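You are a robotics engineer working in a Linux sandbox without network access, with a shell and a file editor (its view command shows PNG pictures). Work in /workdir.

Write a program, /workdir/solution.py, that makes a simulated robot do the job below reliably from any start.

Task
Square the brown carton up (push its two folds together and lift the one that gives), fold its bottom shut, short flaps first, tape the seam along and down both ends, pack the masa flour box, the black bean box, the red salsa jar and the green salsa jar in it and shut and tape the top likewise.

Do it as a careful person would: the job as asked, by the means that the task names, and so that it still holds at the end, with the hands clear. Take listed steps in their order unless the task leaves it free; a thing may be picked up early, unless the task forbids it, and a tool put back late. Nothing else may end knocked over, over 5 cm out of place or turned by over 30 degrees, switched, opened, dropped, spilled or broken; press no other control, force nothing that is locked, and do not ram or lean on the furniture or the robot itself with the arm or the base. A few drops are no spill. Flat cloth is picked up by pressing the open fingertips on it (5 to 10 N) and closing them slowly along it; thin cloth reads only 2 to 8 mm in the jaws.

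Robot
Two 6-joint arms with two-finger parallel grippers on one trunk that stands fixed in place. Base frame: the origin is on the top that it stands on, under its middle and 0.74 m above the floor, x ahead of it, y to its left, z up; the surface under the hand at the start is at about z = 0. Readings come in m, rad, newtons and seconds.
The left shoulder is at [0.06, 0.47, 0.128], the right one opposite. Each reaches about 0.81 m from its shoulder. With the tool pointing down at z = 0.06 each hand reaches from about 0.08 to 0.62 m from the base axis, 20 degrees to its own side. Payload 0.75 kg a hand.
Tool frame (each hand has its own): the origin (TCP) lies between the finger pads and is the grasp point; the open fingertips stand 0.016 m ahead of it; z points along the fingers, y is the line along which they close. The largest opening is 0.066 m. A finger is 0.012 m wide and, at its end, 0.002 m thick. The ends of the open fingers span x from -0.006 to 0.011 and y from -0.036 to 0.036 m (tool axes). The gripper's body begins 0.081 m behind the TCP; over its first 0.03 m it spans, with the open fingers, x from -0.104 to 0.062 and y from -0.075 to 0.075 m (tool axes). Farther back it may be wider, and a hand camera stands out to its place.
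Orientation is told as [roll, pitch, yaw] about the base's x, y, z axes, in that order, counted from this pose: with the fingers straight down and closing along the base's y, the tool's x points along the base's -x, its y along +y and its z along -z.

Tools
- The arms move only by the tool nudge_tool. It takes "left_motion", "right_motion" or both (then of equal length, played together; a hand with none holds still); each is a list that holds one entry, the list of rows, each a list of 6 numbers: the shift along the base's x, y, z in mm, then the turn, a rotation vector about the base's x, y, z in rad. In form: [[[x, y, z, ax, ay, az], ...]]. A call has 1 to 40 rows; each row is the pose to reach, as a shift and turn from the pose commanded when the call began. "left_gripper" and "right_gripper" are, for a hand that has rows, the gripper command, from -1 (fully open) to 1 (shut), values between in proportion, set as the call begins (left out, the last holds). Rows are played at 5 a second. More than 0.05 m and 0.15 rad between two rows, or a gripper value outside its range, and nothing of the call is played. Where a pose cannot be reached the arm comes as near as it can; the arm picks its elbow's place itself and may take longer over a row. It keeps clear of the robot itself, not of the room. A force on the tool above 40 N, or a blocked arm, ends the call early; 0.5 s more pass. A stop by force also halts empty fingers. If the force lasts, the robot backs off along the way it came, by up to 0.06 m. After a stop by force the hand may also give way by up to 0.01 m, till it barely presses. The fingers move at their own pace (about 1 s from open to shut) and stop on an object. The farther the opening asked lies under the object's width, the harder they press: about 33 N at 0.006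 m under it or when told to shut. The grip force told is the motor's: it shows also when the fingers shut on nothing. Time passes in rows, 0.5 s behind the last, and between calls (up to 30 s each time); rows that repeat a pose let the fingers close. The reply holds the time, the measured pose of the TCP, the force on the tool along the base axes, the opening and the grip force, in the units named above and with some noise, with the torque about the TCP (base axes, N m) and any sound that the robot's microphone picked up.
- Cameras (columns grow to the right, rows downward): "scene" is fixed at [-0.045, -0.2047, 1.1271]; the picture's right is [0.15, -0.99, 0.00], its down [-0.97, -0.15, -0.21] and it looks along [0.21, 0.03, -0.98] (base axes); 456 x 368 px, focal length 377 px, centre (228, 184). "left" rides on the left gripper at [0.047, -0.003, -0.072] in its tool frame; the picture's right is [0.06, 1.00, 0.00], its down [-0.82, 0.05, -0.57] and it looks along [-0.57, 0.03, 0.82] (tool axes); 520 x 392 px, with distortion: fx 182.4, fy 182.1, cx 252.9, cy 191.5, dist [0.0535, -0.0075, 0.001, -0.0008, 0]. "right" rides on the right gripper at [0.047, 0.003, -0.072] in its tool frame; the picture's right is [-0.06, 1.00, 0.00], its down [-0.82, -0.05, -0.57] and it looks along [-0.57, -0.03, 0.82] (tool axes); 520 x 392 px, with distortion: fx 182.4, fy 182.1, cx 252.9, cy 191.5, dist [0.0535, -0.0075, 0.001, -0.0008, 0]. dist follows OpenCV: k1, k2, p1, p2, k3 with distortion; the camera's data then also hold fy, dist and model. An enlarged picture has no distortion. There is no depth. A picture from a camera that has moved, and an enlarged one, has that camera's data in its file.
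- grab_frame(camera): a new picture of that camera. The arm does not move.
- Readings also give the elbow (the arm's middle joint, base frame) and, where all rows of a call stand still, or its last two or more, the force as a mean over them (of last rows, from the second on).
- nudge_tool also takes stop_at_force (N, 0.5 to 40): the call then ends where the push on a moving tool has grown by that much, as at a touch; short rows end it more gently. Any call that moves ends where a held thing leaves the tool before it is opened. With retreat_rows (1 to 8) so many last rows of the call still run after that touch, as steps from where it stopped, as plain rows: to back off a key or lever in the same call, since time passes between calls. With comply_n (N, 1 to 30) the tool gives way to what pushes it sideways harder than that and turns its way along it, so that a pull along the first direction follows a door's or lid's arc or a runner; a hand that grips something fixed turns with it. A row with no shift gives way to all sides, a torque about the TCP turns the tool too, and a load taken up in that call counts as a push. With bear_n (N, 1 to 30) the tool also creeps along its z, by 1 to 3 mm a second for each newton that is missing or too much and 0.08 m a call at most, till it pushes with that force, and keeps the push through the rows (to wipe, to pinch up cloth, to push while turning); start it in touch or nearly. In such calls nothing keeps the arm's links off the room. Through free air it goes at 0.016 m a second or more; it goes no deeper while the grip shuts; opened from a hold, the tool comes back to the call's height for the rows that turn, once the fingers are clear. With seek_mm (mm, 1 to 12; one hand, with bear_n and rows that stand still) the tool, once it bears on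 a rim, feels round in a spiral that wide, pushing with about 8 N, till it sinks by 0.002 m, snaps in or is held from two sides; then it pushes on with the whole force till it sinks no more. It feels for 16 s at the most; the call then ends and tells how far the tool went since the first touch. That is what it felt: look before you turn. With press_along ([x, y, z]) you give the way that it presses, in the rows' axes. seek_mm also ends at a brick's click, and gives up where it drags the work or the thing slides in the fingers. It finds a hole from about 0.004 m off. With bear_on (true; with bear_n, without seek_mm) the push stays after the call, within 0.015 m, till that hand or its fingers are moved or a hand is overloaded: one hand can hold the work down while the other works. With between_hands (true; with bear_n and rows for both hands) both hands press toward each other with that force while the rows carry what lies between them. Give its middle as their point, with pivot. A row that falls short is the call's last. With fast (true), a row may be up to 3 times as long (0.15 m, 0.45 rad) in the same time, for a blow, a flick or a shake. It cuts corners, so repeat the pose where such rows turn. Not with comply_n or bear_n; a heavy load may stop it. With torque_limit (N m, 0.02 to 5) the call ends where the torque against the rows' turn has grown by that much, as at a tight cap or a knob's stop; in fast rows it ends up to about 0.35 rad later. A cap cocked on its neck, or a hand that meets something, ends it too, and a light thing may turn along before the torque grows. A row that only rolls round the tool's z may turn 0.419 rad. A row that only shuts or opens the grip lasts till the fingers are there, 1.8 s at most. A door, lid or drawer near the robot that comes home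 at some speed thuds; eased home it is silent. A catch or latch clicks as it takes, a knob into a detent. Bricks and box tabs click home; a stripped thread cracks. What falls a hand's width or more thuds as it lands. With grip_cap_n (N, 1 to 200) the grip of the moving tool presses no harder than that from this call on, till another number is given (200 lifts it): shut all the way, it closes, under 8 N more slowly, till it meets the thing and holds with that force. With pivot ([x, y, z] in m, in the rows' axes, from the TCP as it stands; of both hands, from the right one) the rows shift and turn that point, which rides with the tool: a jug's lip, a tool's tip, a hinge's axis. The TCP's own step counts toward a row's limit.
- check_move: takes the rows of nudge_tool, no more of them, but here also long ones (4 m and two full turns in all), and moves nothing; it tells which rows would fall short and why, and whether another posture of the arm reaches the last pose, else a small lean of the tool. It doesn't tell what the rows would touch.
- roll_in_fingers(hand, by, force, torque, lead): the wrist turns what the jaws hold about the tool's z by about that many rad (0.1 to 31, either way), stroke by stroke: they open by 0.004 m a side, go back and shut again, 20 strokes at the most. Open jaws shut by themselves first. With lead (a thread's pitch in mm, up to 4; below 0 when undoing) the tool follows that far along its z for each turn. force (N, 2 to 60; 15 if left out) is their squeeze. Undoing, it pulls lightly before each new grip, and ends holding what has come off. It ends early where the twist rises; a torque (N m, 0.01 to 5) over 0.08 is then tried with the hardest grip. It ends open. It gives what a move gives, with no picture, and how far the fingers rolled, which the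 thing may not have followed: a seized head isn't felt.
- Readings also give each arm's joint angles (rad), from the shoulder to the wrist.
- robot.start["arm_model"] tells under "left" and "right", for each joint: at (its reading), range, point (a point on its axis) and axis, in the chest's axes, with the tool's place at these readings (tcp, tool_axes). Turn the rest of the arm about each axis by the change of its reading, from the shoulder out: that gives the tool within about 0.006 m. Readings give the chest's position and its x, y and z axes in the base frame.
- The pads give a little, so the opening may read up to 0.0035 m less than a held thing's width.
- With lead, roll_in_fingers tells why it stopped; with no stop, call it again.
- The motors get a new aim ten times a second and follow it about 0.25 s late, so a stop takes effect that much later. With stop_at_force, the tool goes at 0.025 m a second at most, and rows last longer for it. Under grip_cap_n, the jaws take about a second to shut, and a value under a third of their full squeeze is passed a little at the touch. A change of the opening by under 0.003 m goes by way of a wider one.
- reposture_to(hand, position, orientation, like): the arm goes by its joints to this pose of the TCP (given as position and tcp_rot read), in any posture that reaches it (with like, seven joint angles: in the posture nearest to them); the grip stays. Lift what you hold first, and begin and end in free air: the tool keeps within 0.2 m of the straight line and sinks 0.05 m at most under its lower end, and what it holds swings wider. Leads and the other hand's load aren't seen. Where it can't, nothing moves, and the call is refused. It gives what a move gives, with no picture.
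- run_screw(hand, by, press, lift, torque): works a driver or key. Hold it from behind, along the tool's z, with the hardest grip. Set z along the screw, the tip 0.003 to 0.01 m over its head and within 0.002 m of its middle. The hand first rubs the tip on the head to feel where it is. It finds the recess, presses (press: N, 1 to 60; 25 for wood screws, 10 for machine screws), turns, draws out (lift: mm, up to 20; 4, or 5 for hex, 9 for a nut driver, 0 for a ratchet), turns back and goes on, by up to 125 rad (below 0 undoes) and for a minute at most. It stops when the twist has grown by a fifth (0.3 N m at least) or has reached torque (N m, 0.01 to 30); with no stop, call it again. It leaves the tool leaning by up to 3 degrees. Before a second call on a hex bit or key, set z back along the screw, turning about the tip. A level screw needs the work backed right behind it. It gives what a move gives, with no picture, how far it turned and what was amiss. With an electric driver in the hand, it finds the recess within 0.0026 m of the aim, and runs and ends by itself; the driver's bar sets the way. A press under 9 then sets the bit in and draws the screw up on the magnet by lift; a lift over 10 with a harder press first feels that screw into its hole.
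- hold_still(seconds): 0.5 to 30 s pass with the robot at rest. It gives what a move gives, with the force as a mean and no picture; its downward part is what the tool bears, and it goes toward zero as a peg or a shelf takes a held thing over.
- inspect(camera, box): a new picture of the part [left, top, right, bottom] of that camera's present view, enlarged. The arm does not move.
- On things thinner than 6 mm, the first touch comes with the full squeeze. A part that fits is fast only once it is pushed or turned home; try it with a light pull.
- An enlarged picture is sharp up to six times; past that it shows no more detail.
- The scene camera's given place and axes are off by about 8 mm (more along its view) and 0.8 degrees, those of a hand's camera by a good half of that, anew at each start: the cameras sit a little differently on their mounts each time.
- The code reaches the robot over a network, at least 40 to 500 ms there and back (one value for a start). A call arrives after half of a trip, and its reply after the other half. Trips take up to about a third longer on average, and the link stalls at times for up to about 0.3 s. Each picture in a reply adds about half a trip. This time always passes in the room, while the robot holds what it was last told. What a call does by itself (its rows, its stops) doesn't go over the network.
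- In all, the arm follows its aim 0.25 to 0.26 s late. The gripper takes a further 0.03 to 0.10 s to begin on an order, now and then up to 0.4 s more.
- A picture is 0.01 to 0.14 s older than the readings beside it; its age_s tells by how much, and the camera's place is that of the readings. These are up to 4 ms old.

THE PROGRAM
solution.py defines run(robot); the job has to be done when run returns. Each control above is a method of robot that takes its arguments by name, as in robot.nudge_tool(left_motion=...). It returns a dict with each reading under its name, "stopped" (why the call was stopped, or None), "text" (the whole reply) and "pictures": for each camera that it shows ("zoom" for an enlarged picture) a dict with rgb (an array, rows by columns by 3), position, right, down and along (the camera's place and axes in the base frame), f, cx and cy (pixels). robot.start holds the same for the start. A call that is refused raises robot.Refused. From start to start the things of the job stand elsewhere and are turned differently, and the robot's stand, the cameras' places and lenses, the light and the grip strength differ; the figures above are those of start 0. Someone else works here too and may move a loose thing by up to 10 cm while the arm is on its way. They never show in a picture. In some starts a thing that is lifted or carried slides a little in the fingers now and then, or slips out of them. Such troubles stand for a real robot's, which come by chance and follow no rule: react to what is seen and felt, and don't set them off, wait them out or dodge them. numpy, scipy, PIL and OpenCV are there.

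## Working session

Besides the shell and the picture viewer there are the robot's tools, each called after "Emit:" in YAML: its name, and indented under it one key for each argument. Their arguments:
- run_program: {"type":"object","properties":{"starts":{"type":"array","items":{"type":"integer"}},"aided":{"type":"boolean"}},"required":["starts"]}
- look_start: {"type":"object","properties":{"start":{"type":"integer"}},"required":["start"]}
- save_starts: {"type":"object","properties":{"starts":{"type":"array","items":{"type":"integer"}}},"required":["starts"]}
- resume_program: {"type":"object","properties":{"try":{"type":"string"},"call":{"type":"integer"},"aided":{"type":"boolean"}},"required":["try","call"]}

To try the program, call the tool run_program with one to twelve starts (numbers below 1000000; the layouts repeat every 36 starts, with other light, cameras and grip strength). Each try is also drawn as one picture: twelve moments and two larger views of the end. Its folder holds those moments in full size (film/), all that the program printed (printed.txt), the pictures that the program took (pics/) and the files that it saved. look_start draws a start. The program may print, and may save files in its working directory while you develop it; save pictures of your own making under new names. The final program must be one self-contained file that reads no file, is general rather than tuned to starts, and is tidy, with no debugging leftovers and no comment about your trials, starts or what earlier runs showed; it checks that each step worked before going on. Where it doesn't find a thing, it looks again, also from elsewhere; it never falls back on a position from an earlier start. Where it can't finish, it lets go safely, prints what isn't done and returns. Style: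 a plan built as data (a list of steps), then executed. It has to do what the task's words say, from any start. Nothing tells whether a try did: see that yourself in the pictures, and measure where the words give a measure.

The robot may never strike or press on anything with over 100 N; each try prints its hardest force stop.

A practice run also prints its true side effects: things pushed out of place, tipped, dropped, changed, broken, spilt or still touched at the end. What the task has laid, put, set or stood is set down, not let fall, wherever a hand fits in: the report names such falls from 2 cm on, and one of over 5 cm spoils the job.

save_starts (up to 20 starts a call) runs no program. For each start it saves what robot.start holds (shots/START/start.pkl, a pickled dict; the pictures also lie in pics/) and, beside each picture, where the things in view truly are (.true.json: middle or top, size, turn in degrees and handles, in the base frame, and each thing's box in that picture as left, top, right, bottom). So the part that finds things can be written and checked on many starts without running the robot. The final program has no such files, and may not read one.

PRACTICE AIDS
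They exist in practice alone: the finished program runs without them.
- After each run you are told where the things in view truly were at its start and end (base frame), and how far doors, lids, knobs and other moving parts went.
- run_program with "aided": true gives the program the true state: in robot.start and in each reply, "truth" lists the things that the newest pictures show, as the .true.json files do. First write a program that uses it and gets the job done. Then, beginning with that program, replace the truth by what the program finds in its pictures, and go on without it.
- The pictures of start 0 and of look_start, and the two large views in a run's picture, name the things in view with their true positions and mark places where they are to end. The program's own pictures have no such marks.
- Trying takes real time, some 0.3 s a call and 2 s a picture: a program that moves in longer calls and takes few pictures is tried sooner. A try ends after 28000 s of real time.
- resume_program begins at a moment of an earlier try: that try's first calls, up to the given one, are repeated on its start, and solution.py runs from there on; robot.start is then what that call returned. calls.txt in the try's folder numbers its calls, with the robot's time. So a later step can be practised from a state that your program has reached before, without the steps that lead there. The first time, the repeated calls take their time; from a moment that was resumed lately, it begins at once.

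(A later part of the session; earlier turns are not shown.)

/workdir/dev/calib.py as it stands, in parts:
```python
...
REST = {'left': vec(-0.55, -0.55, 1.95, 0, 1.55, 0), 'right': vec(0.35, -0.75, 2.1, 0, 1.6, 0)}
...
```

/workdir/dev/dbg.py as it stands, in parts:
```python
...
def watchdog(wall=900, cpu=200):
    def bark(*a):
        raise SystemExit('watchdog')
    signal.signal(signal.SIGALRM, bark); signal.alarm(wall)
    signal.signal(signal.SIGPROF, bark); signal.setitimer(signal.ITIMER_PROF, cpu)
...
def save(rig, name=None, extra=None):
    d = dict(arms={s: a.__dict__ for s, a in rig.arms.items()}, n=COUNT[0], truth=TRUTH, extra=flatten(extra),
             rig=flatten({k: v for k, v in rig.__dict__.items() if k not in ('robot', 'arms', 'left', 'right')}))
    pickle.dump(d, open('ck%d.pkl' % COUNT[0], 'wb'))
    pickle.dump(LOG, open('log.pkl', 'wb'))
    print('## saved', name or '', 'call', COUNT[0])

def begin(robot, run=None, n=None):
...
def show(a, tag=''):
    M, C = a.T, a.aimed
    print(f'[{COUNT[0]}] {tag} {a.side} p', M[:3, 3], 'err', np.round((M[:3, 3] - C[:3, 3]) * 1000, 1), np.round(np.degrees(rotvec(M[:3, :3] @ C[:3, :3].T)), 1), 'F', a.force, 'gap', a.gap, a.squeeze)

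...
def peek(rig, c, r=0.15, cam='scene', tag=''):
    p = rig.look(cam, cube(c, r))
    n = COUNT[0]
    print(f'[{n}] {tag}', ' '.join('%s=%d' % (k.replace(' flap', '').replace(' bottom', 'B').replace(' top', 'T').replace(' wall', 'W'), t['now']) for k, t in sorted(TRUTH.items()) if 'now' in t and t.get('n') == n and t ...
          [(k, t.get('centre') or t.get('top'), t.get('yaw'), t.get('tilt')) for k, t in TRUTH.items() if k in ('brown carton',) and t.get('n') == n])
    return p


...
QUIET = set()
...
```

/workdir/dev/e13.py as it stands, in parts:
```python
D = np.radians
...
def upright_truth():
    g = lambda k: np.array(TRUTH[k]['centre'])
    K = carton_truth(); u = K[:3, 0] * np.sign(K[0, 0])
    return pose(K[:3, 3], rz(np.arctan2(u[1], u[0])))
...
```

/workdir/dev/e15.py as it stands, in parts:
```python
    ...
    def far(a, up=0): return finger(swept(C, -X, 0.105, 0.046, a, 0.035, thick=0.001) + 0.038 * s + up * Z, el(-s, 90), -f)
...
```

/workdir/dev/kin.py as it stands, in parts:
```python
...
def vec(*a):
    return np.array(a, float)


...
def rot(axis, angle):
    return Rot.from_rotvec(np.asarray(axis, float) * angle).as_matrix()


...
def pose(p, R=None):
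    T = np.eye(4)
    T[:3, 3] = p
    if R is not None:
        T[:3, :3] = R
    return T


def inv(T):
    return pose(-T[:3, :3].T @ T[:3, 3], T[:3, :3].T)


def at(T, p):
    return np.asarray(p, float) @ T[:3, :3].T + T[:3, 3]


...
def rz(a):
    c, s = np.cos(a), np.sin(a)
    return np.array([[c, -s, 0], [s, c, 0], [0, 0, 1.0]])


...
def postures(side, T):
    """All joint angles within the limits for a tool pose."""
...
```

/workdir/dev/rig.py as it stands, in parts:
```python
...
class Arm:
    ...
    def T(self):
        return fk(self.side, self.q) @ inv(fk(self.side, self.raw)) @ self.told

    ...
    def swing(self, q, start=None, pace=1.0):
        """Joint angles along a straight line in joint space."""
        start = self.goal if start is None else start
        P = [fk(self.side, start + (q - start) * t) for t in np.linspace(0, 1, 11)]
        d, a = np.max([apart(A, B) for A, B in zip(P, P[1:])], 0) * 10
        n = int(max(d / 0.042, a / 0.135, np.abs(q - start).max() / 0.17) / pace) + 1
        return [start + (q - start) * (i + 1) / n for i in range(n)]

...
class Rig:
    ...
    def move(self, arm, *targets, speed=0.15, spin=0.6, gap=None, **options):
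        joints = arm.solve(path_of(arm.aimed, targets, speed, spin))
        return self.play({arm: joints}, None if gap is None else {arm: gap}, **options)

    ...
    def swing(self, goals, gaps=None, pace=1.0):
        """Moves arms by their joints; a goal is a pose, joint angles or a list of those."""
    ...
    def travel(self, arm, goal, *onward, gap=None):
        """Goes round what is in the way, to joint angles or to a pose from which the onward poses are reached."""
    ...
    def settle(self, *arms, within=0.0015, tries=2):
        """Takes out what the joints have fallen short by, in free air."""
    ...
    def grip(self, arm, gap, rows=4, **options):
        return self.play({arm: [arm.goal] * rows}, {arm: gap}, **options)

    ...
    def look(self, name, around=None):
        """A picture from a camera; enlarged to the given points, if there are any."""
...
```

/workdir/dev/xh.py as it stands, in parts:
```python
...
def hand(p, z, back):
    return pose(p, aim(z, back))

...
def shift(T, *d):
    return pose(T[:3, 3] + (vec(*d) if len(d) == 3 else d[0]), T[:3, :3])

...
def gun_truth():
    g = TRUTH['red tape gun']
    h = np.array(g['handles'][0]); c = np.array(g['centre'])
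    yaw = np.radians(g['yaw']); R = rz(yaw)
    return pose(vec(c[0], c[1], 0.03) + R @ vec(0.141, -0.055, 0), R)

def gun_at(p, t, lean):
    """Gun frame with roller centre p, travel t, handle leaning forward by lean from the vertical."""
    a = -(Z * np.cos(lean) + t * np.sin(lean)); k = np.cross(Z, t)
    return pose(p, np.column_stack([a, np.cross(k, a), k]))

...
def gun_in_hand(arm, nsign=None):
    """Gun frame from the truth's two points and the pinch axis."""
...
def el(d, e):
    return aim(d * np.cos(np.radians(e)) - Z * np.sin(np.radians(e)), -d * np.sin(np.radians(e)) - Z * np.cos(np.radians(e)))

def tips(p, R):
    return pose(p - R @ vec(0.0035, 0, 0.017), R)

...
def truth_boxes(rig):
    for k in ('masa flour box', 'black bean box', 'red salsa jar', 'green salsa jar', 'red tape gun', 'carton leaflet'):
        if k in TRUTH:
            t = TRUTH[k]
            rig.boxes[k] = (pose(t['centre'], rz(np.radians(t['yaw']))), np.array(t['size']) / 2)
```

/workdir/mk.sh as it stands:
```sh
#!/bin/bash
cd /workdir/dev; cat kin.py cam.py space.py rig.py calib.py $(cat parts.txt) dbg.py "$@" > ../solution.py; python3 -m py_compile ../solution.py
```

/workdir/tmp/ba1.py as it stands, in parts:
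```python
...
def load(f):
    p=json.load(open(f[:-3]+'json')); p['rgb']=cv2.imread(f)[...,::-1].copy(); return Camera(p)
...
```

```bash
cd /workdir/dev; for f in e9.py e13.py e14.py e15.py e16.py e17.py e8.py; do echo "### $f"; cat $f; done; cat ../dry.py
```

```text
### e9.py
def run(robot):
    watchdog(600)
    rig, _ = begin(robot, 9, 118)
    L, R = rig.left, rig.right
    C = vec(0.25, 0.03, 0.06)
    peek(rig, C, 0.2)
    lf, w, th = lying(); print(lf, w, th)
    rf = lf + 0.36 * w; hinge = lf + 0.21 * w
    def arc(r, a):
        a = np.radians(a)
        return hinge + 0.0037 * Z + r * (w * np.cos(a) + Z * np.sin(a))
    def edge(d, e): return aim(d * np.cos(np.radians(e)) - Z * np.sin(np.radians(e)), np.cross(w, Z))
    RL, RR = edge(w, 45), edge(-w, 60)
    l = lambda p: finger(p, RL, -w, 0.012); r = lambda p: finger(p, RR, w)
    rig.swing({L: l(lf - 0.025 * w + 0.05 * Z), R: r(rf + 0.025 * w + 0.05 * Z)}, {L: 0.012}); rig.settle(L, R)
    rig.move_both([l(lf - 0.012 * w + 0.003 * Z)], [r(rf + 0.012 * w + 0.009 * Z)]); rig.settle(L, R, within=0.0007); show(L); show(R)
    rig.move_both([l(lf + 0.004 * w + 0.003 * Z)], [r(rf - 0.005 * w + 0.009 * Z)], speed=0.03); show(L); show(R)
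    rig.look('left', cube(lf, 0.015)); rig.look('right', cube(rf, 0.015))
    for a in (8, 14, 20, 26, 35):
        rig.move(R, r(arc(0.145, a)), speed=0.05); show(R)
        peek(rig, C, 0.2)
    if TRUTH['left wall']['now'] < 10 and 'dry' not in os.getcwd(): return
    rig.move(R, r(arc(0.145, 45)), r(arc(0.143, 60)), r(arc(0.14, 70)), r(arc(0.134, 80)), r(arc(0.12, 88)), r(arc(0.113, 93)), speed=0.05); show(R); show(L)
    peek(rig, C, 0.2)
    save(rig)
    rig.move(L, shift(L.aimed, -0.12 * w + 0.01 * Z))
    peek(rig, C, 0.2)
    def press(a): return r(arc(0.15 - 0.036 / np.sin(np.radians(a)), a) + 0.003 * w)
    rig.move(R, press(105), press(115), press(125), speed=0.05); show(R)
    peek(rig, C, 0.2)
    rig.move(R, press(115), press(105), r(arc(0.14, 90)), r(arc(0.17, 70)), r(arc(0.19, 50)), speed=0.08)
    peek(rig, C, 0.2)
    rig.call('hold_still', seconds=5)
    peek(rig, C, 0.2)
    print(lying())
    save(rig)
### e13.py
D = np.radians
def toward(d, e): return el(d, e)
def on_wall(p, R, d):
    return tips(p - d * 0.005 * abs(R[:, 0] @ d), R)
def heading(a): return vec(np.cos(a), np.sin(a), 0)
def swept(C, d, half, z, a, r, off=0.0, thick=0.003):
    a = D(a); d = C[:3, :3] @ d
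    return C[:3, 3] + z * Z - d * half + r * (Z * np.cos(a) + d * np.sin(a)) + thick * (Z * np.sin(a) - d * np.cos(a)) + off * np.cross(Z, d)
def upright_truth():
    g = lambda k: np.array(TRUTH[k]['centre'])
    K = carton_truth(); u = K[:3, 0] * np.sign(K[0, 0])
    return pose(K[:3, 3], rz(np.arctan2(u[1], u[0])))
def clamped(c, yaw, roll, half, skew=0.0):
    u = heading(yaw)
    return [on_wall(c - d * half, rz(skew) @ rot(u, roll) @ aim(d, -Z), d) for d in (-u, u)]
def mover(rig):
    def go(*pairs, **k): rig.move_both([p[0] for p in pairs], [p[1] for p in pairs], **k); show(rig.left); show(rig.right)
    return go
def both_to(rig, way, gaps=(None, None), order=(0, 1)):
    for i in order: rig.travel((rig.left, rig.right)[i], *[w[i] for w in way], gap=gaps[i])
def truth_or(c, yaw): return pose(c, rz(yaw)) if DRY else upright_truth()
### e14.py
def run(robot):
    watchdog(600)
    rig, _ = begin(robot, 24, 148)
    L, R = rig.left, rig.right; go = mover(rig)
    truth_boxes(rig)
    C = carton_truth(); c, u = C[:3, 3], C[:3, 0]; yaw = np.arctan2(u[1], u[0])
    rig.boxes['carton'] = (C, vec(0.118, 0.078, 0.126))
    spot = vec(0.24, 0.0, 0.127); y1 = D(80); y2 = D(15)
    way = [clamped(c + 0.02 * Z, yaw, 0, 0.145), clamped(c + 0.005 * Z, yaw, 0, 0.13), clamped(c + 0.005 * Z, yaw, 0, 0.102),
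           clamped(c + 0.09 * Z, yaw, 0, 0.102)] + [clamped(spot + 0.045 * Z, y1, D(r), 0.102) for r in (30, 60, 90)] + [clamped(spot, y1, D(90), 0.102), clamped(spot, y1, D(90), 0.14)]
    C = pose(spot, rz(y1))
    def flaps(a, e, r=0.05): return [tips(swept(C, d, 0.105, 0.047, a, r, thick=0.005), el(C[:3, :3] @ d, e)) for d in (-X, X)]
    crease = [flaps(-40, 25)] + [flaps(a, 35 + 0.2 * a) for a in np.linspace(-10, 105, 9)]
    both_to(rig, way + crease, (OPEN, OPEN), (1, 0))
    QUIET.add('carton')
    go(way[1]); rig.settle(L, R)
    go(way[2], speed=0.04)
    go(*way[3:-2], speed=0.1)
    go(*way[-2:], speed=0.05)
    peek(rig, spot, 0.2)
    go(*crease[:2]); go(*crease[2:], speed=0.08); peek(rig, spot, 0.2)
    way = [clamped(spot, y1, D(90), 0.135), clamped(spot, y1, D(90), 0.102)] + [clamped(spot + 0.012 * Z, y1 + (y2 - y1) * s, D(90), 0.102, D(35) * s) for s in np.linspace(0, 1, 7)] + [clamped(spot, y2, D(90), 0.102, D(35)), clamped(spot, y2, D(90), 0.13, D(35))]
    go(*crease[::-1], way[0]); peek(rig, spot, 0.2)
    go(way[1], speed=0.04); go(*way[2:-2], speed=0.1); go(*way[-2:], speed=0.05)
    peek(rig, spot, 0.2)
    C = truth_or(spot, y2); print(C)
    rig.boxes['carton'] = (C, vec(0.108, 0.078, 0.126))
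    save(rig, extra=C)
    shut(rig, C)

def shut(rig, C):
    L, R = rig.left, rig.right; go = mover(rig); spot = C[:3, 3]
    f, s = C[:3, 0], C[:3, 1]
    def near(a, r, tilt, side, up=0): return finger(swept(C, X, 0.105, 0.047, a, r, thick=0.003 + 0.007 * np.cos(D(a))) - side * s + up * Z, el(s, 90 - tilt), -f)
    def far(a, r, tilt, side, up=0): return finger(swept(C, -X, 0.105, 0.047, a, r, thick=0.003 + 0.001 * np.cos(D(a))) + side * s + up * Z, el(-s, 90 - tilt), -f)
    way = [(far(-12, 0.058, 24, 0, 0.035), near(-12, 0.058, 24, 0, 0.035))]
    for a, rl, rr, tilt, side in ((-12, 58, 58, 24, 0), (0, 58, 58, 24, 0), (15, 56, 58, 24, 0), (30, 54, 58, 24, 0), (45, 50, 58, 22, 0), (60, 45, 58, 14, 12), (75, 38, 58, 5, 22), (90, 32, 58, 0, 25)):
        way.append((far(a, rl / 1000, tilt, side / 1000 * 1.5), near(a, rr / 1000, tilt, side / 1000 * 0.8)))
    way += [(far(96, 0.032, 0, 0.038), near(88, 0.071, 0, 0.02)), (far(96, 0.032, 0, 0.038), near(95, 0.071, 0, 0.02))]
    both_to(rig, way)
    go(way[1]); rig.settle(L, R)
    go(*way[2:7], speed=0.06); peek(rig, spot + 0.05 * Z, 0.17)
    go(*way[7:], speed=0.06); peek(rig, spot + 0.05 * Z, 0.17)
    rig.move(L, shift(L.aimed, 0.03 * Z + 0.02 * f), far(0, 0.07, 15, 0.038, 0.02)); peek(rig, spot + 0.05 * Z, 0.17)
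    save(rig, extra=C)
    def long(d, a, r, along, e=35, up=0): return tips(swept(C, d, 0.075, 0.051, a, r) + along * f + up * Z - 0.004 * (C[:3, :3] @ d) * np.cos(D(a)), el(C[:3, :3] @ d, e))
    way = [long(-Y, a, 0.055 - 0.00015 * a, 0.02, 19) for a in np.linspace(-30, 92, 12)]
    rig.travel(L, *way)
    rig.move(L, *way[1:7], speed=0.06); show(R); show(L); peek(rig, spot + 0.05 * Z, 0.17)
    rig.move(L, *way[7:], speed=0.06); show(R); show(L); peek(rig, spot + 0.05 * Z, 0.17)
    save(rig, extra=C)
### e15.py
def run(robot):
    watchdog(600)
    rig, C = begin(robot, 32, 168)
    truth_boxes(rig); QUIET.add('carton')
    shut(rig, C)

def shut(rig, C):
    L, R = rig.left, rig.right; go = mover(rig); spot = C[:3, 3]
    f, s = C[:3, 0], C[:3, 1]
    def near(a, up=0): return finger(swept(C, X, 0.105, 0.046, a, 0.069, thick=0.001) - 0.02 * s + up * Z, el(s, 90), -f)
    def far(a, up=0): return finger(swept(C, -X, 0.105, 0.046, a, 0.035, thick=0.001) + 0.038 * s + up * Z, el(-s, 90), -f)
    way = [(shift(far(30, 0.04), 0.02 * f), near(40, 0.04)), (far(35), near(42)), (far(55), near(55)), (far(75, -0.002), near(70)), (far(96, -0.008), near(82)), (far(96, -0.01), near(90, -0.012))]
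    both_to(rig, way)
    go(way[1]); rig.settle(L, R)
    go(*way[2:], speed=0.05); peek(rig, spot + 0.05 * Z, 0.17); rig.look('right')
    rig.move(L, far(55), shift(far(30, 0.05), 0.03 * f)); peek(rig, spot + 0.05 * Z, 0.17)
    save(rig, extra=C)
    def long(d, a, r, along, e=35, up=0): return tips(swept(C, d, 0.075, 0.05, a, r, thick=0.004) + along * f + up * Z, el(C[:3, :3] @ d, e))
    way = [long(-Y, a, 0.05, 0.015, 19) for a in np.linspace(-30, 100, 12)]
    rig.travel(L, *way)
    rig.move(L, *way[1:7], speed=0.06); show(R); show(L); peek(rig, spot + 0.05 * Z, 0.17)
    rig.move(L, *way[7:], speed=0.06); show(R); show(L); peek(rig, spot + 0.05 * Z, 0.17)
    save(rig, extra=C)
    rig.move(R, shift(R.aimed, 0.06 * Z), shift(R.aimed, 0.1 * Z - 0.06 * s)); peek(rig, spot + 0.05 * Z, 0.17)
    rig.move(L, shift(L.aimed, -0.008 * Z))
    way = [long(Y, a, 0.05, 0.0, 25) for a in np.linspace(-30, 100, 12)]
    rig.travel(R, *way)
    rig.move(R, *way[1:], speed=0.06); show(R); show(L); peek(rig, spot + 0.05 * Z, 0.17)
    save(rig, extra=C)
### e16.py
def run(robot):
    watchdog(600)
    rig, C = begin(robot, 28, 158)
    L, R = rig.left, rig.right
    truth_boxes(rig)
    def go(*pairs, **k): rig.move_both([p[0] for p in pairs], [p[1] for p in pairs], **k); show(L); show(R)
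    spot = C[:3, 3]; QUIET.add('carton')
    f, s = C[:3, 0], C[:3, 1]
    def near(a, r, tilt, side, up=0): return finger(swept(C, X, 0.105, 0.047, a, r, thick=0.003 + 0.007 * np.cos(D(a))) - side * s + up * Z, el(s, 90 - tilt), -f)
    def far(a, r, tilt, side, up=0): return finger(swept(C, -X, 0.105, 0.047, a, r, thick=0.003 + 0.001 * np.cos(D(a))) + side * s + up * Z, el(-s, 90 - tilt), -f)
    way = [(far(-12, 0.058, 24, 0, 0.035), near(-12, 0.058, 24, 0, 0.035))]
    for a, rl, rr, tilt, side in ((-12, 58, 58, 24, 0), (0, 58, 58, 24, 0), (15, 56, 58, 24, 0), (30, 54, 58, 24, 0), (45, 50, 58, 22, 0), (60, 45, 58, 14, 12), (75, 38, 58, 5, 22), (90, 32, 58, 0, 25)):
        way.append((far(a, rl / 1000, tilt, side / 1000 * 1.4), near(a, rr / 1000, tilt, side / 1000 * 0.8)))
    way += [(far(96, 0.032, 0, 0.035), near(88, 0.071, 0, 0.02)), (far(96, 0.032, 0, 0.035), near(94, 0.071, 0, 0.02))]
    rig.travel(L, *[w[0] for w in way]); rig.travel(R, *[w[1] for w in way]); save(rig, extra=C)
    show(L); show(R); go(way[1]); rig.settle(L, R)
    for w in way[2:9]:
        go(w, speed=0.06); print([l for l in rig.heard.split('\n') if not l.startswith(('left_', 'right_', 'chest', 'clock'))])
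        peek(rig, spot + 0.05 * Z, 0.17)
        if w is way[5]:
            rig.look('left'); rig.look('right')
### e17.py
def run(robot):
    watchdog(900)
    global FRICTION, sag
    FRICTION = np.zeros(6); sag = lambda q: np.zeros(6)
    rig, _ = begin(robot)
    L, R = rig.left, rig.right
    rig.boxes['low'] = (pose((0, 0, 0)), vec(2, 2, 0.12)); rig.boxes['leaflet'] = (pose((0.55, -0.28, 0.13)), vec(0.15, 0.32, 0.14))
    rnd = np.random.default_rng(int(robot.start['right_position'][0] * 1e4)); data = []
    for a in (L, R): rig.cross(a, a.q + vec(0, -0.1, 0, 0, 0, 0))
    for i in range(16):
        qs = {}
        for a, sg in ((L, -1), (R, 1)):
            sp = rig.space(a)
            for _ in range(2000):
                q = vec(sg * rnd.uniform(-0.3, 0.7), rnd.uniform(-0.8, 0.9), rnd.uniform(0.5, 2.6), rnd.uniform(-1.5, 1.5), rnd.uniform(0.35, 1.8), rnd.uniform(-1.5, 1.5))
                if -sg * fk(a.side, q)[1, 3] > 0.17 and all(sp.gaps(a.goal + (q - a.goal) * t).min() > 0.03 for t in np.linspace(0.2, 1, 12)): break
            qs[a] = q
        d = rnd.choice([-1, 1], 6) * 0.06
        for k, s in enumerate((1, -1)):
            js = {}
            for a, q in qs.items():
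                js[a] = a.swing(q - s * d); js[a] += a.swing(q, q - s * d, 0.5)
            n = max(map(len, js.values()))
            for a in js: js[a] = [a.goal] * (n - len(js[a])) + js[a]
            rig.play(js)
            for a in (L, R):
                data.append((a.side, qs[a], s * np.sign(d), a.raw.copy(), a.force.copy(), a.torque.copy()))
    pickle.dump(data, open('id.pkl', 'wb'))
### e8.py
def run(robot):
    watchdog(600)
    rig, (G, H) = begin(robot, 17, 154)
    L, R = rig.left, rig.right
    t = unit(vec(1, 0.25, 0)); p0 = vec(0.19, -0.15, 0)
    def go(s, z, lean, tag, cam=True, **k):
        T = gun_at(p0 + s * t + (z + 0.0115) * Z, t, np.radians(lean)) @ H
        rig.move(R, T, speed=0.05, spin=0.4, **k); show(R, tag)
        if cam:
            rig.look('left', cube(p0 + (s - 0.02) * t + 0.03 * Z, 0.05)); gun_in_hand(R)
    go(0.0, 0.001, 5, 'press', False)
    go(0.05, 0.001, 5, 'roll')
    go(0.05, 0.02, 5, 'lift', False)
    go(0.05, 0.02, 45, 'lean', False)
    go(0.05, 0.004, 45, 'press', False)
    go(0.08, 0.004, 45, 'roll')
    go(0.08, 0.02, 0, 'lift', False)
    go(0.08, 0.02, -36, 'lean', False)
    go(0.08, 0.006, -36, 'press')
    go(0.12, 0.006, -36, 'roll')
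    go(0.13, 0.04, -20, 'lift')
    peek(rig, vec(0.28, -0.13, 0), 0.12)
#!/usr/bin/env python3
"""Kinematic dry run of solution.py (experiments with truth from a checkpoint): reach errors only."""
import sys, os, pickle, numpy as np, runpy, io, contextlib
os.makedirs('/workdir/tmp/dry', exist_ok=True); os.chdir('/workdir/tmp/dry')
g = {'__name__': 'sol'}; exec(compile(open('/workdir/solution.py').read(), '/workdir/solution.py', 'exec'), g)
start = pickle.load(open('/workdir/shots/0/start.pkl', 'rb'))
class Robot:
    start = start
    class Refused(Exception): pass
def call(self, name, **args):
    g['COUNT'][0] += 1
    if name == 'nudge_tool':
        for a in self.arms.values():
            a.raw = a.goal - a.offset; a.told = g['fk'](a.side, a.raw)
        return {'text': '', 'stopped': None}
    if name == 'reposture_to': return {}
    cam = args.get('camera', 'scene')
    return {'pictures': {cam: start['pictures'][cam], 'zoom': start['pictures'][cam]}, 'text': '', 'stopped': None}
g['Rig'].call = call
g['save'] = lambda *a, **k: None
out = io.StringIO()
try:
    with contextlib.redirect_stdout(out):
        g['run'](Robot())
    print(out.getvalue() if len(sys.argv) > 1 else '\n'.join(l for l in out.getvalue().split('\n') if '~~' in l), '\ndry run OK, calls', g['COUNT'][0])
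except BaseException as e:
    import traceback
    print(out.getvalue() if len(sys.argv) > 1 else '')
    print('Error', repr(e), [(f.lineno, f.line[:90]) for f in traceback.extract_tb(e.__traceback__)[1:3]])
```

View /workdir/start0/pics/000_scene.png

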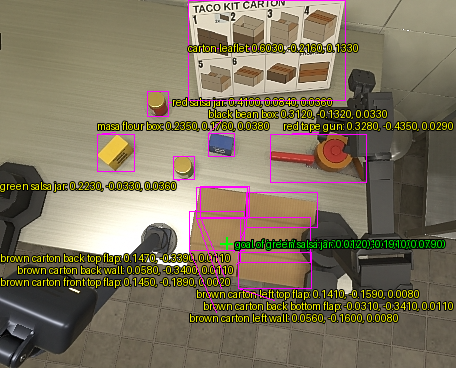

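```bash
cd /workdir; ls runs/033*/ runs/033*/pics; cat mont.py; cat shots/0/pics/000_scene.true.json | python3 -c "
import json,sys
d=json.load(sys.stdin)
for t in (d if isinstance(d,list) else d.get('things',d)): print(t)" | cut -c1-420
```

```text
runs/033_start0/:
calls.txt
film
film.png
pics
printed.txt
solution.py

runs/033_start0/pics:
211_zoom.json
211_zoom.png
222_zoom.json
222_zoom.png
223_right.json
223_right.png
#!/usr/bin/env python3
"""mont.py run pattern cols width [first:last:step] -> tmp/m.png"""
import sys, glob, cv2, numpy as np, os
run = sorted(glob.glob(f'/workdir/runs/{sys.argv[1]}*'))[-1] if sys.argv[1]!='last' else sorted(glob.glob('/workdir/runs/*'))[-1]
fs=[]
for pat in sys.argv[2].split(','):
    fs += glob.glob(f'{run}/pics/*{pat}*.png') if not pat.startswith('/') else glob.glob(f'{run}{pat}')
fs=sorted(set(fs), key=lambda f:(int(''.join(c for c in os.path.basename(f).split('_')[0] if c.isdigit()) or 0),f))
cols, w = int(sys.argv[3]), int(sys.argv[4])
if len(sys.argv) > 5:
    a=sys.argv[5]
    if ':' in a: fs = fs[slice(*[int(x) if x else None for x in a.split(':')])]
    elif '-' in a:
        lo,hi=map(int,a.split('-')); fs=[f for f in fs if lo<=int(os.path.basename(f).split('_')[0])<=hi]
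    else: fs=[f for f in fs if int(os.path.basename(f).split('_')[0]) in map(int,a.split(','))]
h = int(w * 0.78)
ims = []
for f in fs:
    im = cv2.resize(cv2.imread(f), (w, h), interpolation=cv2.INTER_AREA)
    cv2.putText(im, os.path.basename(f)[:-4], (3, 14), 0, 0.5, (0, 0, 255), 1)
    ims.append(im)
while len(ims) % cols: ims.append(np.zeros((h, w, 3), np.uint8))
cv2.imwrite('/workdir/tmp/m.png', np.vstack([np.hstack(ims[i:i + cols]) for i in range(0, len(ims), cols)]))
print(run, len(fs))
{'name': 'masa flour box', 'centre': [0.235, 0.176, 0.038], 'size': [0.085, 0.045, 0.075], 'yaw': 149.0, 'tilt': 0, 'foot_top_z': [0.0, 0.075], 'box': [97, 134, 134, 171]}
{'name': 'brown carton inside', 'top': [0.012, -0.191, 0.079], 'size': [0.198, 0.138], 'yaw': -89.0}
{'name': 'black bean box', 'centre': [0.312, -0.132, 0.033], 'size': [0.07, 0.04, 0.065], 'yaw': 86.0, 'tilt': 0, 'foot_top_z': [0.0, 0.065], 'box': [208, 133, 234, 156]}
{'name': 'red salsa jar', 'centre': [0.41, 0.084, 0.036], 'size': [0.054, 0.054, 0.072], 'yaw': 130.0, 'tilt': 0, 'foot_top_z': [0.0, 0.072], 'box': [147, 91, 168, 116]}
{'name': 'green salsa jar', 'centre': [0.223, -0.033, 0.036], 'size': [0.054, 0.054, 0.072], 'yaw': 179.0, 'tilt': 0, 'foot_top_z': [0.0, 0.072], 'box': [173, 156, 194, 179]}
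{'name': 'red tape gun', 'centre': [0.328, -0.435, 0.029], 'size': [0.307, 0.125, 0.058], 'yaw': -87.0, 'tilt': 0, 'foot_top_z': [0.0, 0.058], 'handles': [[0.305, -0.343, 0.029]], 'box': [270, 134, 366, 182]}
{'name': 'brown carton back top flap', 'centre': [0.147, -0.339, 0.011], 'handles': [[0.177, -0.339, 0.011]], 'moves': 'turns', 'axis': [-0.01, 1.0, 0.0], 'pivot': [0.109, -0.34, 0.011], 'now': 0.0, 'shut_open': [90.0, 0.0], 'box': [246, 192, 317, 227]}
{'name': 'brown carton back wall', 'centre': [0.058, -0.34, 0.011], 'moves': 'turns', 'axis': [-1.0, -0.01, 0.0], 'pivot': [0.059, -0.445, 0.009], 'now': 178.0, 'shut_open': [90.0, 0.0], 'box': [240, 217, 310, 262]}
{'name': 'brown carton front top flap', 'centre': [0.145, -0.189, 0.002], 'handles': [[0.175, -0.189, 0.002]], 'moves': 'turns', 'axis': [0.01, -1.0, 0.0], 'pivot': [0.107, -0.19, 0.002], 'now': 0.0, 'shut_open': [90.0, 0.0], 'box': [200, 186, 249, 217]}
{'name': 'brown carton left top flap', 'centre': [0.141, -0.159, 0.008], 'handles': [[0.171, -0.159, 0.008]], 'moves': 'turns', 'axis': [-0.01, 1.0, -0.03], 'pivot': [0.103, -0.16, 0.008], 'now': 0.0, 'shut_open': [90.0, 0.0], 'box': [196, 187, 247, 218]}
{'name': 'brown carton back bottom flap', 'centre': [-0.031, -0.341, 0.011], 'handles': [[-0.06, -0.376, 0.011]], 'moves': 'turns', 'axis': [0.01, -1.0, 0.0], 'pivot': [0.007, -0.341, 0.011], 'now': 0.0, 'shut_open': [90.0, 0.0], 'box': [238, 252, 311, 288]}
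{'name': 'carton leaflet', 'centre': [0.603, -0.216, 0.133], 'size': [0.42, 0.193, 0.265], 'yaw': -76.0, 'tilt': 0, 'foot_top_z': [0.0, 0.265], 'box': [188, 0, 345, 100]}
{'name': 'brown carton left wall', 'centre': [0.056, -0.16, 0.008], 'moves': 'turns', 'axis': [-1.0, -0.01, 0.0], 'pivot': [0.057, -0.235, 0.009], 'now': 2.0, 'shut_open': [90.0, 0.0], 'box': [189, 211, 244, 250]}
```

```bash
cd /workdir; ./mont.py 033 zoom,right 3 500; cat runs/033*/printed.txt | tail -30
```

```text
/workdir/runs/033_start0 3
[173]  left p [0.3456 0.067  0.22  ] err [ 0.2 -1.6  0.7] [ 0.2  0.1 -0.2] F [ 10.1 -12.5   5. ] gap 0.0655 0.0
[173]  right p [ 0.2204 -0.0204  0.2427] err [0.4 0.6 0.8] [-0.1 -0.1 -0.1] F [ 4.4 15.9  5.1] gap 0.0659 0.1
   ~~ 176 left {'arm': -3}
   ~~ 176 right {'arm': -3}
[176]  left p [0.3309 0.0653 0.1867] err [0.6 1.1 9.4] [-1.2 -0.5  0.4] F [ 4.6 -5.6  5.9] gap 0.0654 0.1
[176]  right p [ 0.2426 -0.014   0.1835] err [-0.1  0.4  4.5] [ 0.7 -0.3 -0. ] F [ 4.6 14.7  5.6] gap 0.0659 0.0
[177]  backT=1 backW=88 frontT=1 leftB=95 leftT=0 leftW=91 rightB=95 rightW=91 [('brown carton', [0.216, 0.077, 0.126], -164.0, 90)]
Traceback (most recent call last):
  File "solution.py", line 915, in run
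    shut(rig, C)
    ~~~~^^^^^^^^
  File "solution.py", line 926, in shut
    rig.move(L, far(55), shift(far(30, 0.05), 0.03 * f)); peek(rig, spot + 0.05 * Z, 0.17)
    ~~~~~~~~^^^^^^^^^^^^^^^^^^^^^^^^^^^^^^^^^^^^^^^^^^^^
  File "solution.py", line 403, in move
    joints = arm.solve(path_of(arm.aimed, targets, speed, spin))
  File "solution.py", line 328, in solve
    raise Trouble('the %s arm cannot reach %s' % (self.side, np.round(T[:3, 3], 3)))
<run_path>.Trouble: the left arm cannot reach [0.377 0.078 0.271]
```

View /workdir/tmp/m.png

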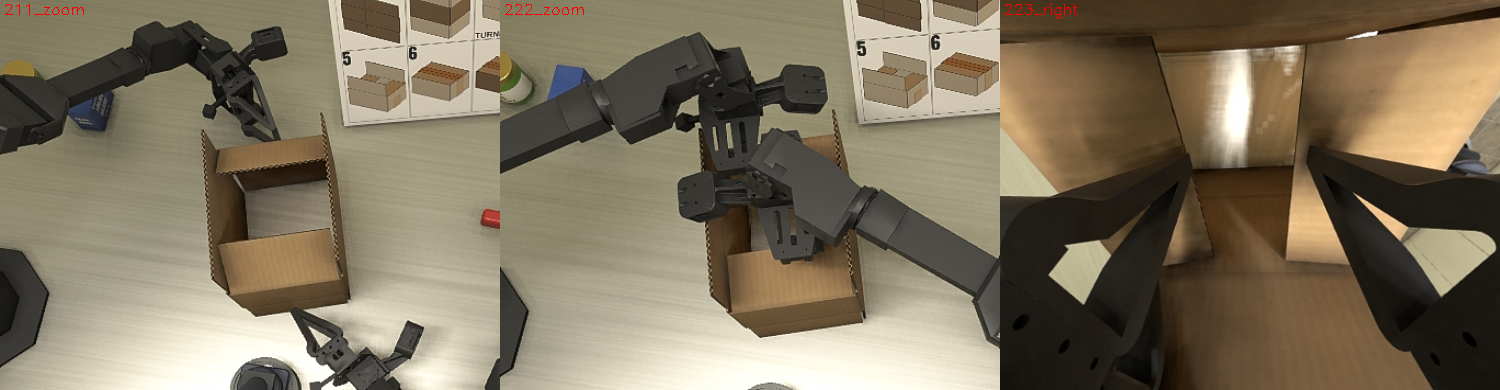

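```bash
cd /workdir/dev; python3 - <<'E'
s=open('e15.py').read()
s=s.replace("rig.move(L, far(55), shift(far(30, 0.05), 0.03 * f)); peek","rig.move(L, far(55), shift(far(35, 0.035), 0.012 * f)); peek")
open('e15.py','w').write(s)
E
../mk.sh xh.py e13.py e15.py; ../dry.py
```

```text
   ~~ 174 left {'arm': -3}
   ~~ 174 right {'arm': -3}
   ~~ 177 left {'arm': -3}
   ~~ 184 left {'arm': -10}
   ~~ 186 right {'arm': -6} 
dry run OK, calls 191
```

Emit:
resume_program:
  try: "032_start0"
  call: 168
  aided: true

```text
start 0: the program ran to its end; ended at 384 s after 23 calls; force stops 0; side effects: kit carton back bottom is still touched; kit carton front bottom is still touched; picture: runs/034_start0/film.png
truly, at the start (base frame, m): masa flour box middle [0.235, 0.176, 0.038], turned 149.0 degrees; brown carton inside top [0.012, -0.191, 0.079], turned -89.0 degrees; black bean box middle [0.312, -0.132, 0.033], turned 86.0 degrees; red salsa jar middle [0.41, 0.084, 0.036], turned 130.0 degrees; green salsa jar middle [0.223, -0.033, 0.036], turned 179.0 degrees; red tape gun middle [0.328, -0.435, 0.029], turned -87.0 degrees; brown carton back top flap middle [0.147, -0.339, 0.011], turned to 0.0 degrees (shut 90.0, open 0.0); brown carton back wall middle [0.058, -0.34, 0.011], turned to 178.0 degrees (shut 90.0, open 0.0); brown carton front top flap middle [0.145, -0.189, 0.002], turned to 0.0 degrees (shut 90.0, open 0.0); brown carton left top flap middle [0.141, -0.159, 0.008], turned to 0.0 degrees (shut 90.0, open 0.0); brown carton back bottom flap middle [-0.031, -0.341, 0.011], turned to 0.0 degrees (shut 90.0, open 0.0); carton leaflet middle [0.603, -0.216, 0.133], turned -76.0 degrees; brown carton left wall middle [0.056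, -0.16, 0.008], turned to 2.0 degrees (shut 90.0, open 0.0)
truly, at the end (base frame, m): brown carton middle [0.219, 0.093, 0.122], turned -164.0 degrees; brown carton inside top [0.24, 0.021, 0.169], turned -164.0 degrees; black bean box middle [0.423, 0.371, 0.033], turned -179.0 degrees; red salsa jar middle [0.423, 0.58, 0.036], turned -166.0 degrees; green salsa jar middle [0.437, 0.475, 0.036], turned -109.0 degrees; brown carton back bottom flap middle [0.25, -0.017, 0.179], turned to 85.3 degrees (shut 90.0, open 0.0); brown carton front bottom flap middle [0.229, 0.058, 0.174], turned to 90.3 degrees (shut 90.0, open 0.0); brown carton left bottom flap middle [0.305, 0.04, 0.171], turned to 90.0 degrees (shut 90.0, open 0.0); brown carton back wall middle [0.261, -0.055, 0.126], turned to 90.7 degrees (shut 90.0, open 0.0); brown carton right bottom flap middle [0.174, 0.001, 0.171], turned to 90.0 degrees (shut 90.0, open 0.0); brown carton left wall middle [0.343, 0.049, 0.124], turned to 89.3 degrees (shut 90.0, open 0.0); brown carton right wall middle [0.137, -0.01, 0.124], turned to 89.3 degrees (shut 90.0, open 0.0); brown carton back top flap middle [0.261, -0.057, 0.038], turned to 0.1 degrees (shut 90.0, open 0.0); brown carton left top flap middle [0.343, 0.047, 0.04], turned to 0.8 degrees (shut 90.0, open 0.0); brown carton right top flap middle [0.138, -0.012, 0.04], turned to 0.0 degrees (shut 90.0, open 0.0); carton leaflet middle [0.603, -0.216, 0.133], turned -76.0 degrees
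truly, parts that move: brown carton back top flap turns from 90 (shut) to 0 (open) degrees: 0 at the start, 0 to 7.2 on the way, 0.1 at the end; brown carton back wall turns from 90 (shut) to 0 (open) degrees: 178 at the start, 88 to 178 on the way, 90.7 at the end; brown carton front top flap turns from 90 (shut) to 0 (open) degrees: 0 at the start, -0.1 to 18.5 on the way, 18.5 at the end; brown carton left top flap turns from 90 (shut) to 0 (open) degrees: 0 at the start, 0 to 0.8 on the way, 0.8 at the end; brown carton back bottom flap turns from 90 (shut) to 0 (open) degrees: 0 at the start, 0 to 85.3 on the way, 85.3 at the end; brown carton left wall turns from 90 (shut) to 0 (open) degrees: 2 at the start, 2 to 92 on the way, 89.3 at the end; brown carton right wall turns from 90 (shut) to 0 (open) degrees: 92 at the start, 88.8 to 92 on the way, 89.3 at the end; brown carton right top flap turns from 90 (shut) to 0 (open) degrees: 0.1 at the start, 0 to 0.1 on the way, 0 at the end
[173]  left p [0.3464 0.068  0.2198] err [ 1.  -0.6  0.6] [ 0.2 -0.1 -0.1] F [  9.6 -12.9   4.5] gap 0.0655 0.1
[173]  right p [ 0.2205 -0.021   0.243 ] err [0.4 0.  1. ] [ 0.  -0.2 -0.2] F [ 4.8 14.6  5.5] gap 0.0659 0.0
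   ~~ 174 left {'arm': -3}
   ~~ 174 right {'arm': -3}
[174]  left p [0.3308 0.0643 0.1858] err [0.5 0.1 8.5] [-0.9 -0.7  0.1] F [ 7.  -9.   6.8] gap 0.0654 0.0
[174]  right p [ 0.2424 -0.014   0.1832] err [-0.3  0.4  4.2] [ 0.5 -0.2  0.1] F [ 4.2 13.2  5.7] gap 0.0659 0.2
[175]  backT=1 backW=88 frontT=0 leftB=97 leftT=0 leftW=91 rightB=96 rightW=91 [('brown carton', [0.216, 0.076, 0.126], -164.0, 90)]
   ~~ 177 left {'arm': -3}
[178]  backT=1 backW=88 frontT=0 leftB=92 leftT=0 leftW=91 rightB=95 rightT=0 rightW=91 [('brown carton', [0.216, 0.076, 0.127], -164.0, 90)]
## saved  call 178
[182]  right p [ 0.2462 -0.0183  0.1852] err [ 3.5 -3.9  6.2] [ 0.  -0.4 -0.3] F [2.1 3.4 5. ] gap 0.0656 0.0
[182]  left p [0.2433 0.0665 0.2328] err [5.7 2.5 6.6] [-0.8 -0.4  0.9] F [-1.5 12.1  2.4] gap 0.0656 0.5
[183]  backT=7 backW=91 frontB=19 frontT=0 leftB=88 leftT=0 leftW=88 rightB=94 rightT=0 rightW=88 [('brown carton', [0.227, 0.064, 0.127], -163.0, 90)]
   ~~ 184 left {'arm': -10}
[184]  right p [ 0.2462 -0.0171  0.1855] err [ 3.5 -2.7  6.5] [ 0.5 -0.4 -0.1] F [0.3 4.1 3.8] gap 0.0661 0.0
[184]  left p [0.2445 0.0428 0.1926] err [ 1.2 -1.8 11.5] [-1.9 -0.9 -0.3] F [ 1.9 -0.2  8.2] gap 0.0657 0.1
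[185]  backT=6 backW=91 frontB=89 frontT=1 leftB=89 leftT=0 leftW=88 rightB=94 rightT=0 rightW=88 [('brown carton', [0.226, 0.066, 0.126], -163.0, 90)]
## saved  call 185
   ~~ 186 right {'arm': -6}
[187]  backT=3 backW=91 frontB=90 frontT=1 leftB=89 leftT=0 leftW=88 rightB=89 rightT=0 rightW=88 [('brown carton', [0.226, 0.066, 0.126], -163.0, 90)]
[190]  right p [ 0.2521 -0.0332  0.1954] err [ 1.2  2.2 12.8] [ 1.7  0.1 -0.7] F [ 1.7 -0.1 11.1] gap 0.0661 0.0
[190]  left p [0.2431 0.0409 0.1881] err [-0.1 -3.7 15. ] [-2.3 -1.  -0.3] F [ 0.8 -1.2  9.4] gap 0.0657 0.1
[191]  backB=84 backT=0 backW=90 frontB=90 frontT=18 leftB=90 leftT=0 leftW=89 rightB=90 rightW=89 [('brown carton', [0.219, 0.093, 0.122], -164.0, 89)]
## saved  call 191
```

```bash
cd /workdir; ./mont.py 034 zoom 3 500
```

```text
/workdir/runs/034_start0 7
```

View /workdir/tmp/m.png

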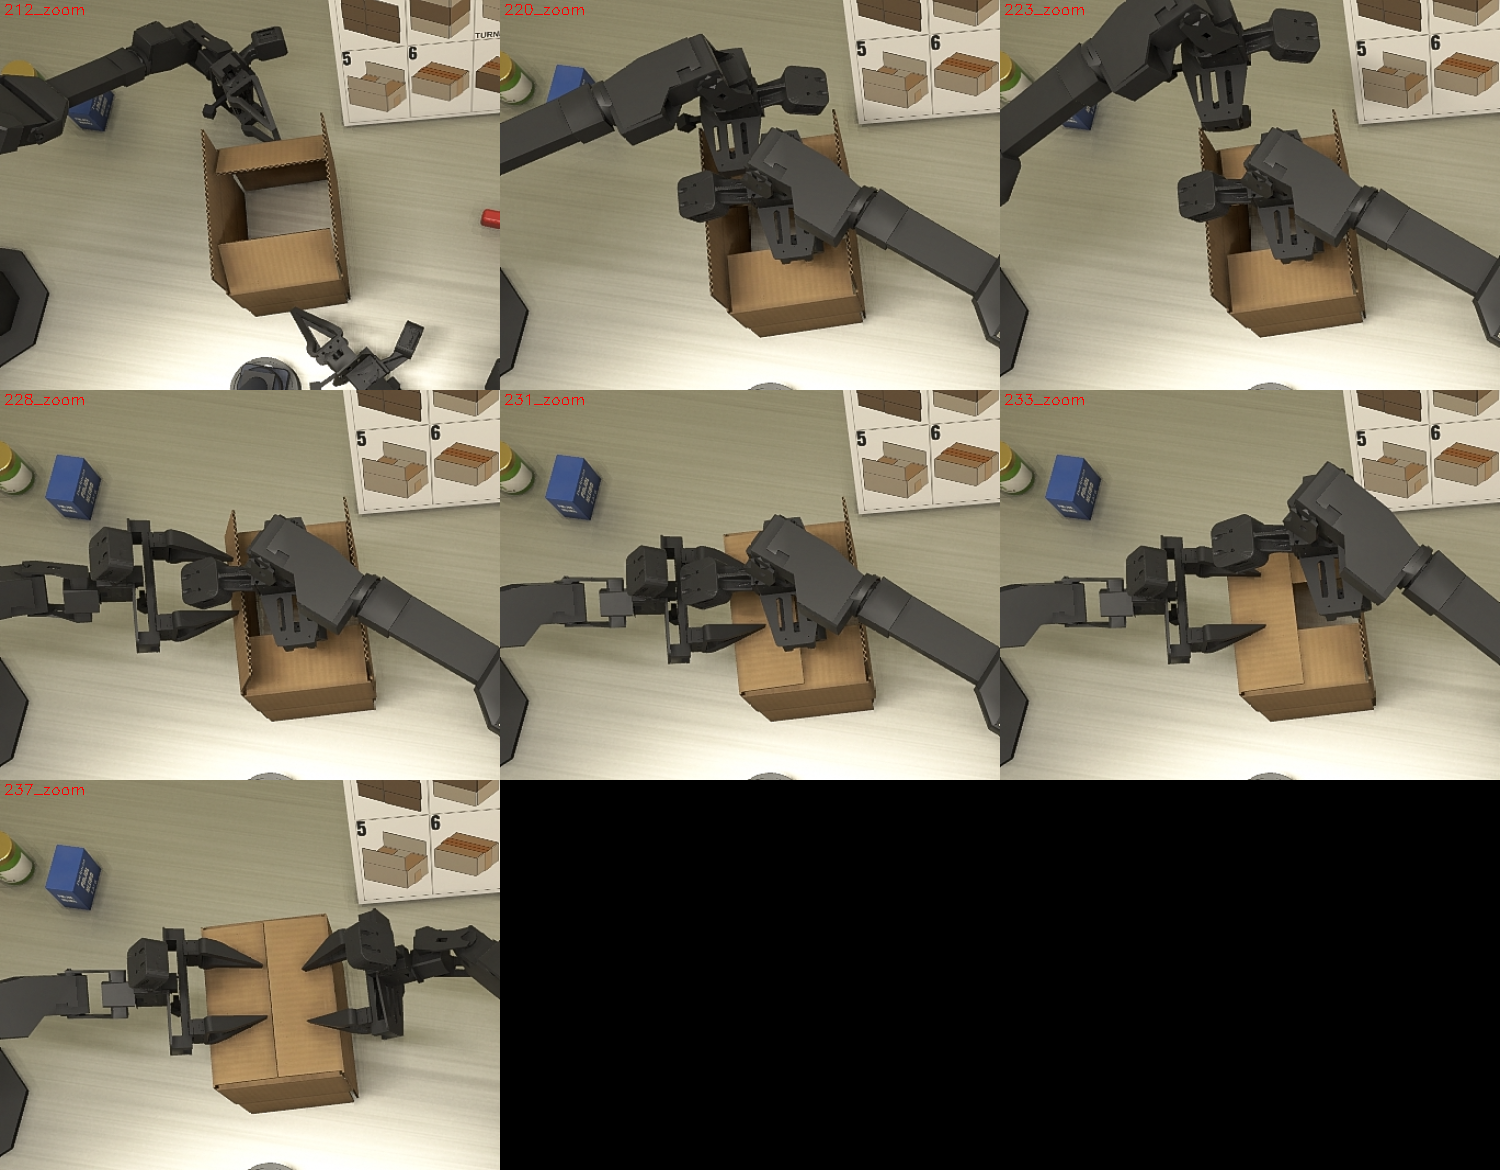

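```bash
cd /workdir/dev; cat > e18.py <<'E'
def side_grip(a=-0.175, k=-0.004): return hand(vec(a, 0.037, k), -Z, -X)
def raised(G, angle, up=0.0):
    """The gun, tipped up about the outer lower edge of its head."""
    edge = at(G, vec(0.012, 0, -0.029)); Rn = rot(G[:3, 1], angle)
    return pose(edge + Rn @ (G[:3, 3] - edge) + up * Z, Rn @ G[:3, :3])
def run(robot):
    watchdog(600)
    rig, C = begin(robot, 34, 191)
    truth_boxes(rig); QUIET.add('carton'); QUIET.add('red tape gun')
    L, R = rig.left, rig.right
    C = upright_truth(); print(C); f, s = C[:3, 0], C[:3, 1]; spot = C[:3, 3]
    rig.boxes['carton'] = (C, vec(0.108, 0.078, 0.055))
    def hold(x, y, up, e=33): return tips(at(C, vec(x, y, 0.054 + up + 0.004)), el(-s, e))
    print(at(inv(C), L.T[:3, 3]), at(inv(C), R.T[:3, 3]))
    rig.move(L, hold(0.01, 0.01, 0.006, 22), hold(-0.03, -0.012, 0.007), hold(-0.03, -0.012, -0.008), speed=0.05); show(L)
    peek(rig, spot + 0.05 * Z, 0.17)
    rig.move(R, shift(R.aimed, 0.03 * Z - 0.01 * s), shift(R.aimed, 0.08 * Z - 0.06 * s))
    peek(rig, spot + 0.05 * Z, 0.17)
    rig.swing({R: REST['right']})
    peek(rig, vec(0.33, -0.43, 0), 0.2)
    C = upright_truth()
    save(rig, extra=C)
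    G = gun_truth(); H = side_grip(); print(G)
    way = [shift(G @ H, 0.07 * Z), G @ H] + [raised(G, D(a), 0.001) @ H for a in range(15, 91, 15)] + [raised(G, D(90), 0.1) @ H]
    work = [gun_at(at(C, vec(0.14, 0, 0.08)), -f, D(-15)) @ H, gun_at(at(C, vec(0.12, 0, 0.01)), -f, D(-15)) @ H, gun_at(at(C, vec(0.12, 0, 0.07)), -f, D(-15)) @ H,
            gun_at(at(C, vec(-0.12, 0, 0.07)), -f, D(55)) @ H, gun_at(at(C, vec(-0.12, 0, 0.0)), -f, D(55)) @ H]
    rig.travel(R, *way, *work, gap=0.05); rig.settle(R)
    rig.look('right')
    rig.move(R, way[1], speed=0.08); rig.grip(R, 0); show(R)
    rig.look('right')
    R.burden = vec(-0.06, 0, 0, 0.3)
    rig.move(R, *way[2:], speed=0.08); show(R)
    rig.look('right'); peek(rig, R.T[:3, 3] - 0.05 * Z, 0.2); gun_in_hand(R)
    rig.move(R, shift(work[0], -0.12 * s), speed=0.1); show(R)
    rig.look('right'); peek(rig, R.T[:3, 3] - 0.05 * Z, 0.2); gun_in_hand(R)
    save(rig, extra=C)
E
../mk.sh xh.py e13.py e18.py; ../dry.py
```

```text
Error Trouble('the right arm cannot reach [ 0.006 -0.043  0.255]') [(937, 'rig.travel(R, *way, *work, gap=0.05); rig.settle(R)'), (449, 'q = goal if goal.ndim == 1 else self.posture(arm, [goal, *onward])')]
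```

```bash
cd /workdir; cat lib.py; cat > tmp/k1.py <<'E'
from lib import *
C=pose((0.24,0.0,0.126),rz(D(15))); f,s=C[:3,0],C[:3,1]
G=pose((0.28,-0.578,0.029),rz(D(-87)))
def raised(G, angle, up=0.0):
    edge = at(G, vec(0.012, 0, -0.029)); Rn = rot(G[:3, 1], angle)
    return pose(edge + Rn @ (G[:3, 3] - edge) + up * Z, Rn @ G[:3, :3])
for back in (-X,X):
    H=hand(vec(-0.175,0.037,-0.004),-Z,back)
    P=[G]+[raised(G,D(a)) for a in (30,60,90)]+[gun_at(at(C,vec(x,0,z)),-f,D(l)) for x,z,l in ((0.12,0.0,-15),(0.12,0.066,-15),(0.03,0.066,0),(-0.108,0.066,40),(-0.12,0.05,55),(-0.12,0,55),(-0.12,0,30))]
    print(back)
    for g in P:
        T=g@H; print(np.round(T[:3,3],3),[np.round(q,2) for q in postures('right',T)])
E
python3 tmp/k1.py 2>&1 || PYTHONPATH=$PYTHONPATH:/workdir python3 tmp/k1.py
```

```text
"""Offline access to the solution's parts."""
import os, signal
_src = ''.join(open('/workdir/dev/' + f).read() for f in ['kin.py', 'cam.py', 'space.py', 'rig.py', 'calib.py'] + open('/workdir/dev/parts.txt').read().split() + ['dbg.py', 'xh.py'])
exec(compile(_src, 'lib_src', 'exec')); signal.alarm(0); signal.setitimer(signal.ITIMER_PROF, 0)
open('/workdir/tmp/lib_src', 'w').write(_src)
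Traceback (most recent call last):
  File "/workdir/tmp/k1.py", line 2, in <module>
    C=pose((0.24,0.0,0.126),rz(D(15))); f,s=C[:3,0],C[:3,1]
                               ^
NameError: name 'D' is not definedTraceback (most recent call last):
  File "/workdir/tmp/k1.py", line 2, in <module>
    C=pose((0.24,0.0,0.126),rz(D(15))); f,s=C[:3,0],C[:3,1]
                               ^
NameError: name 'D' is not defined
```

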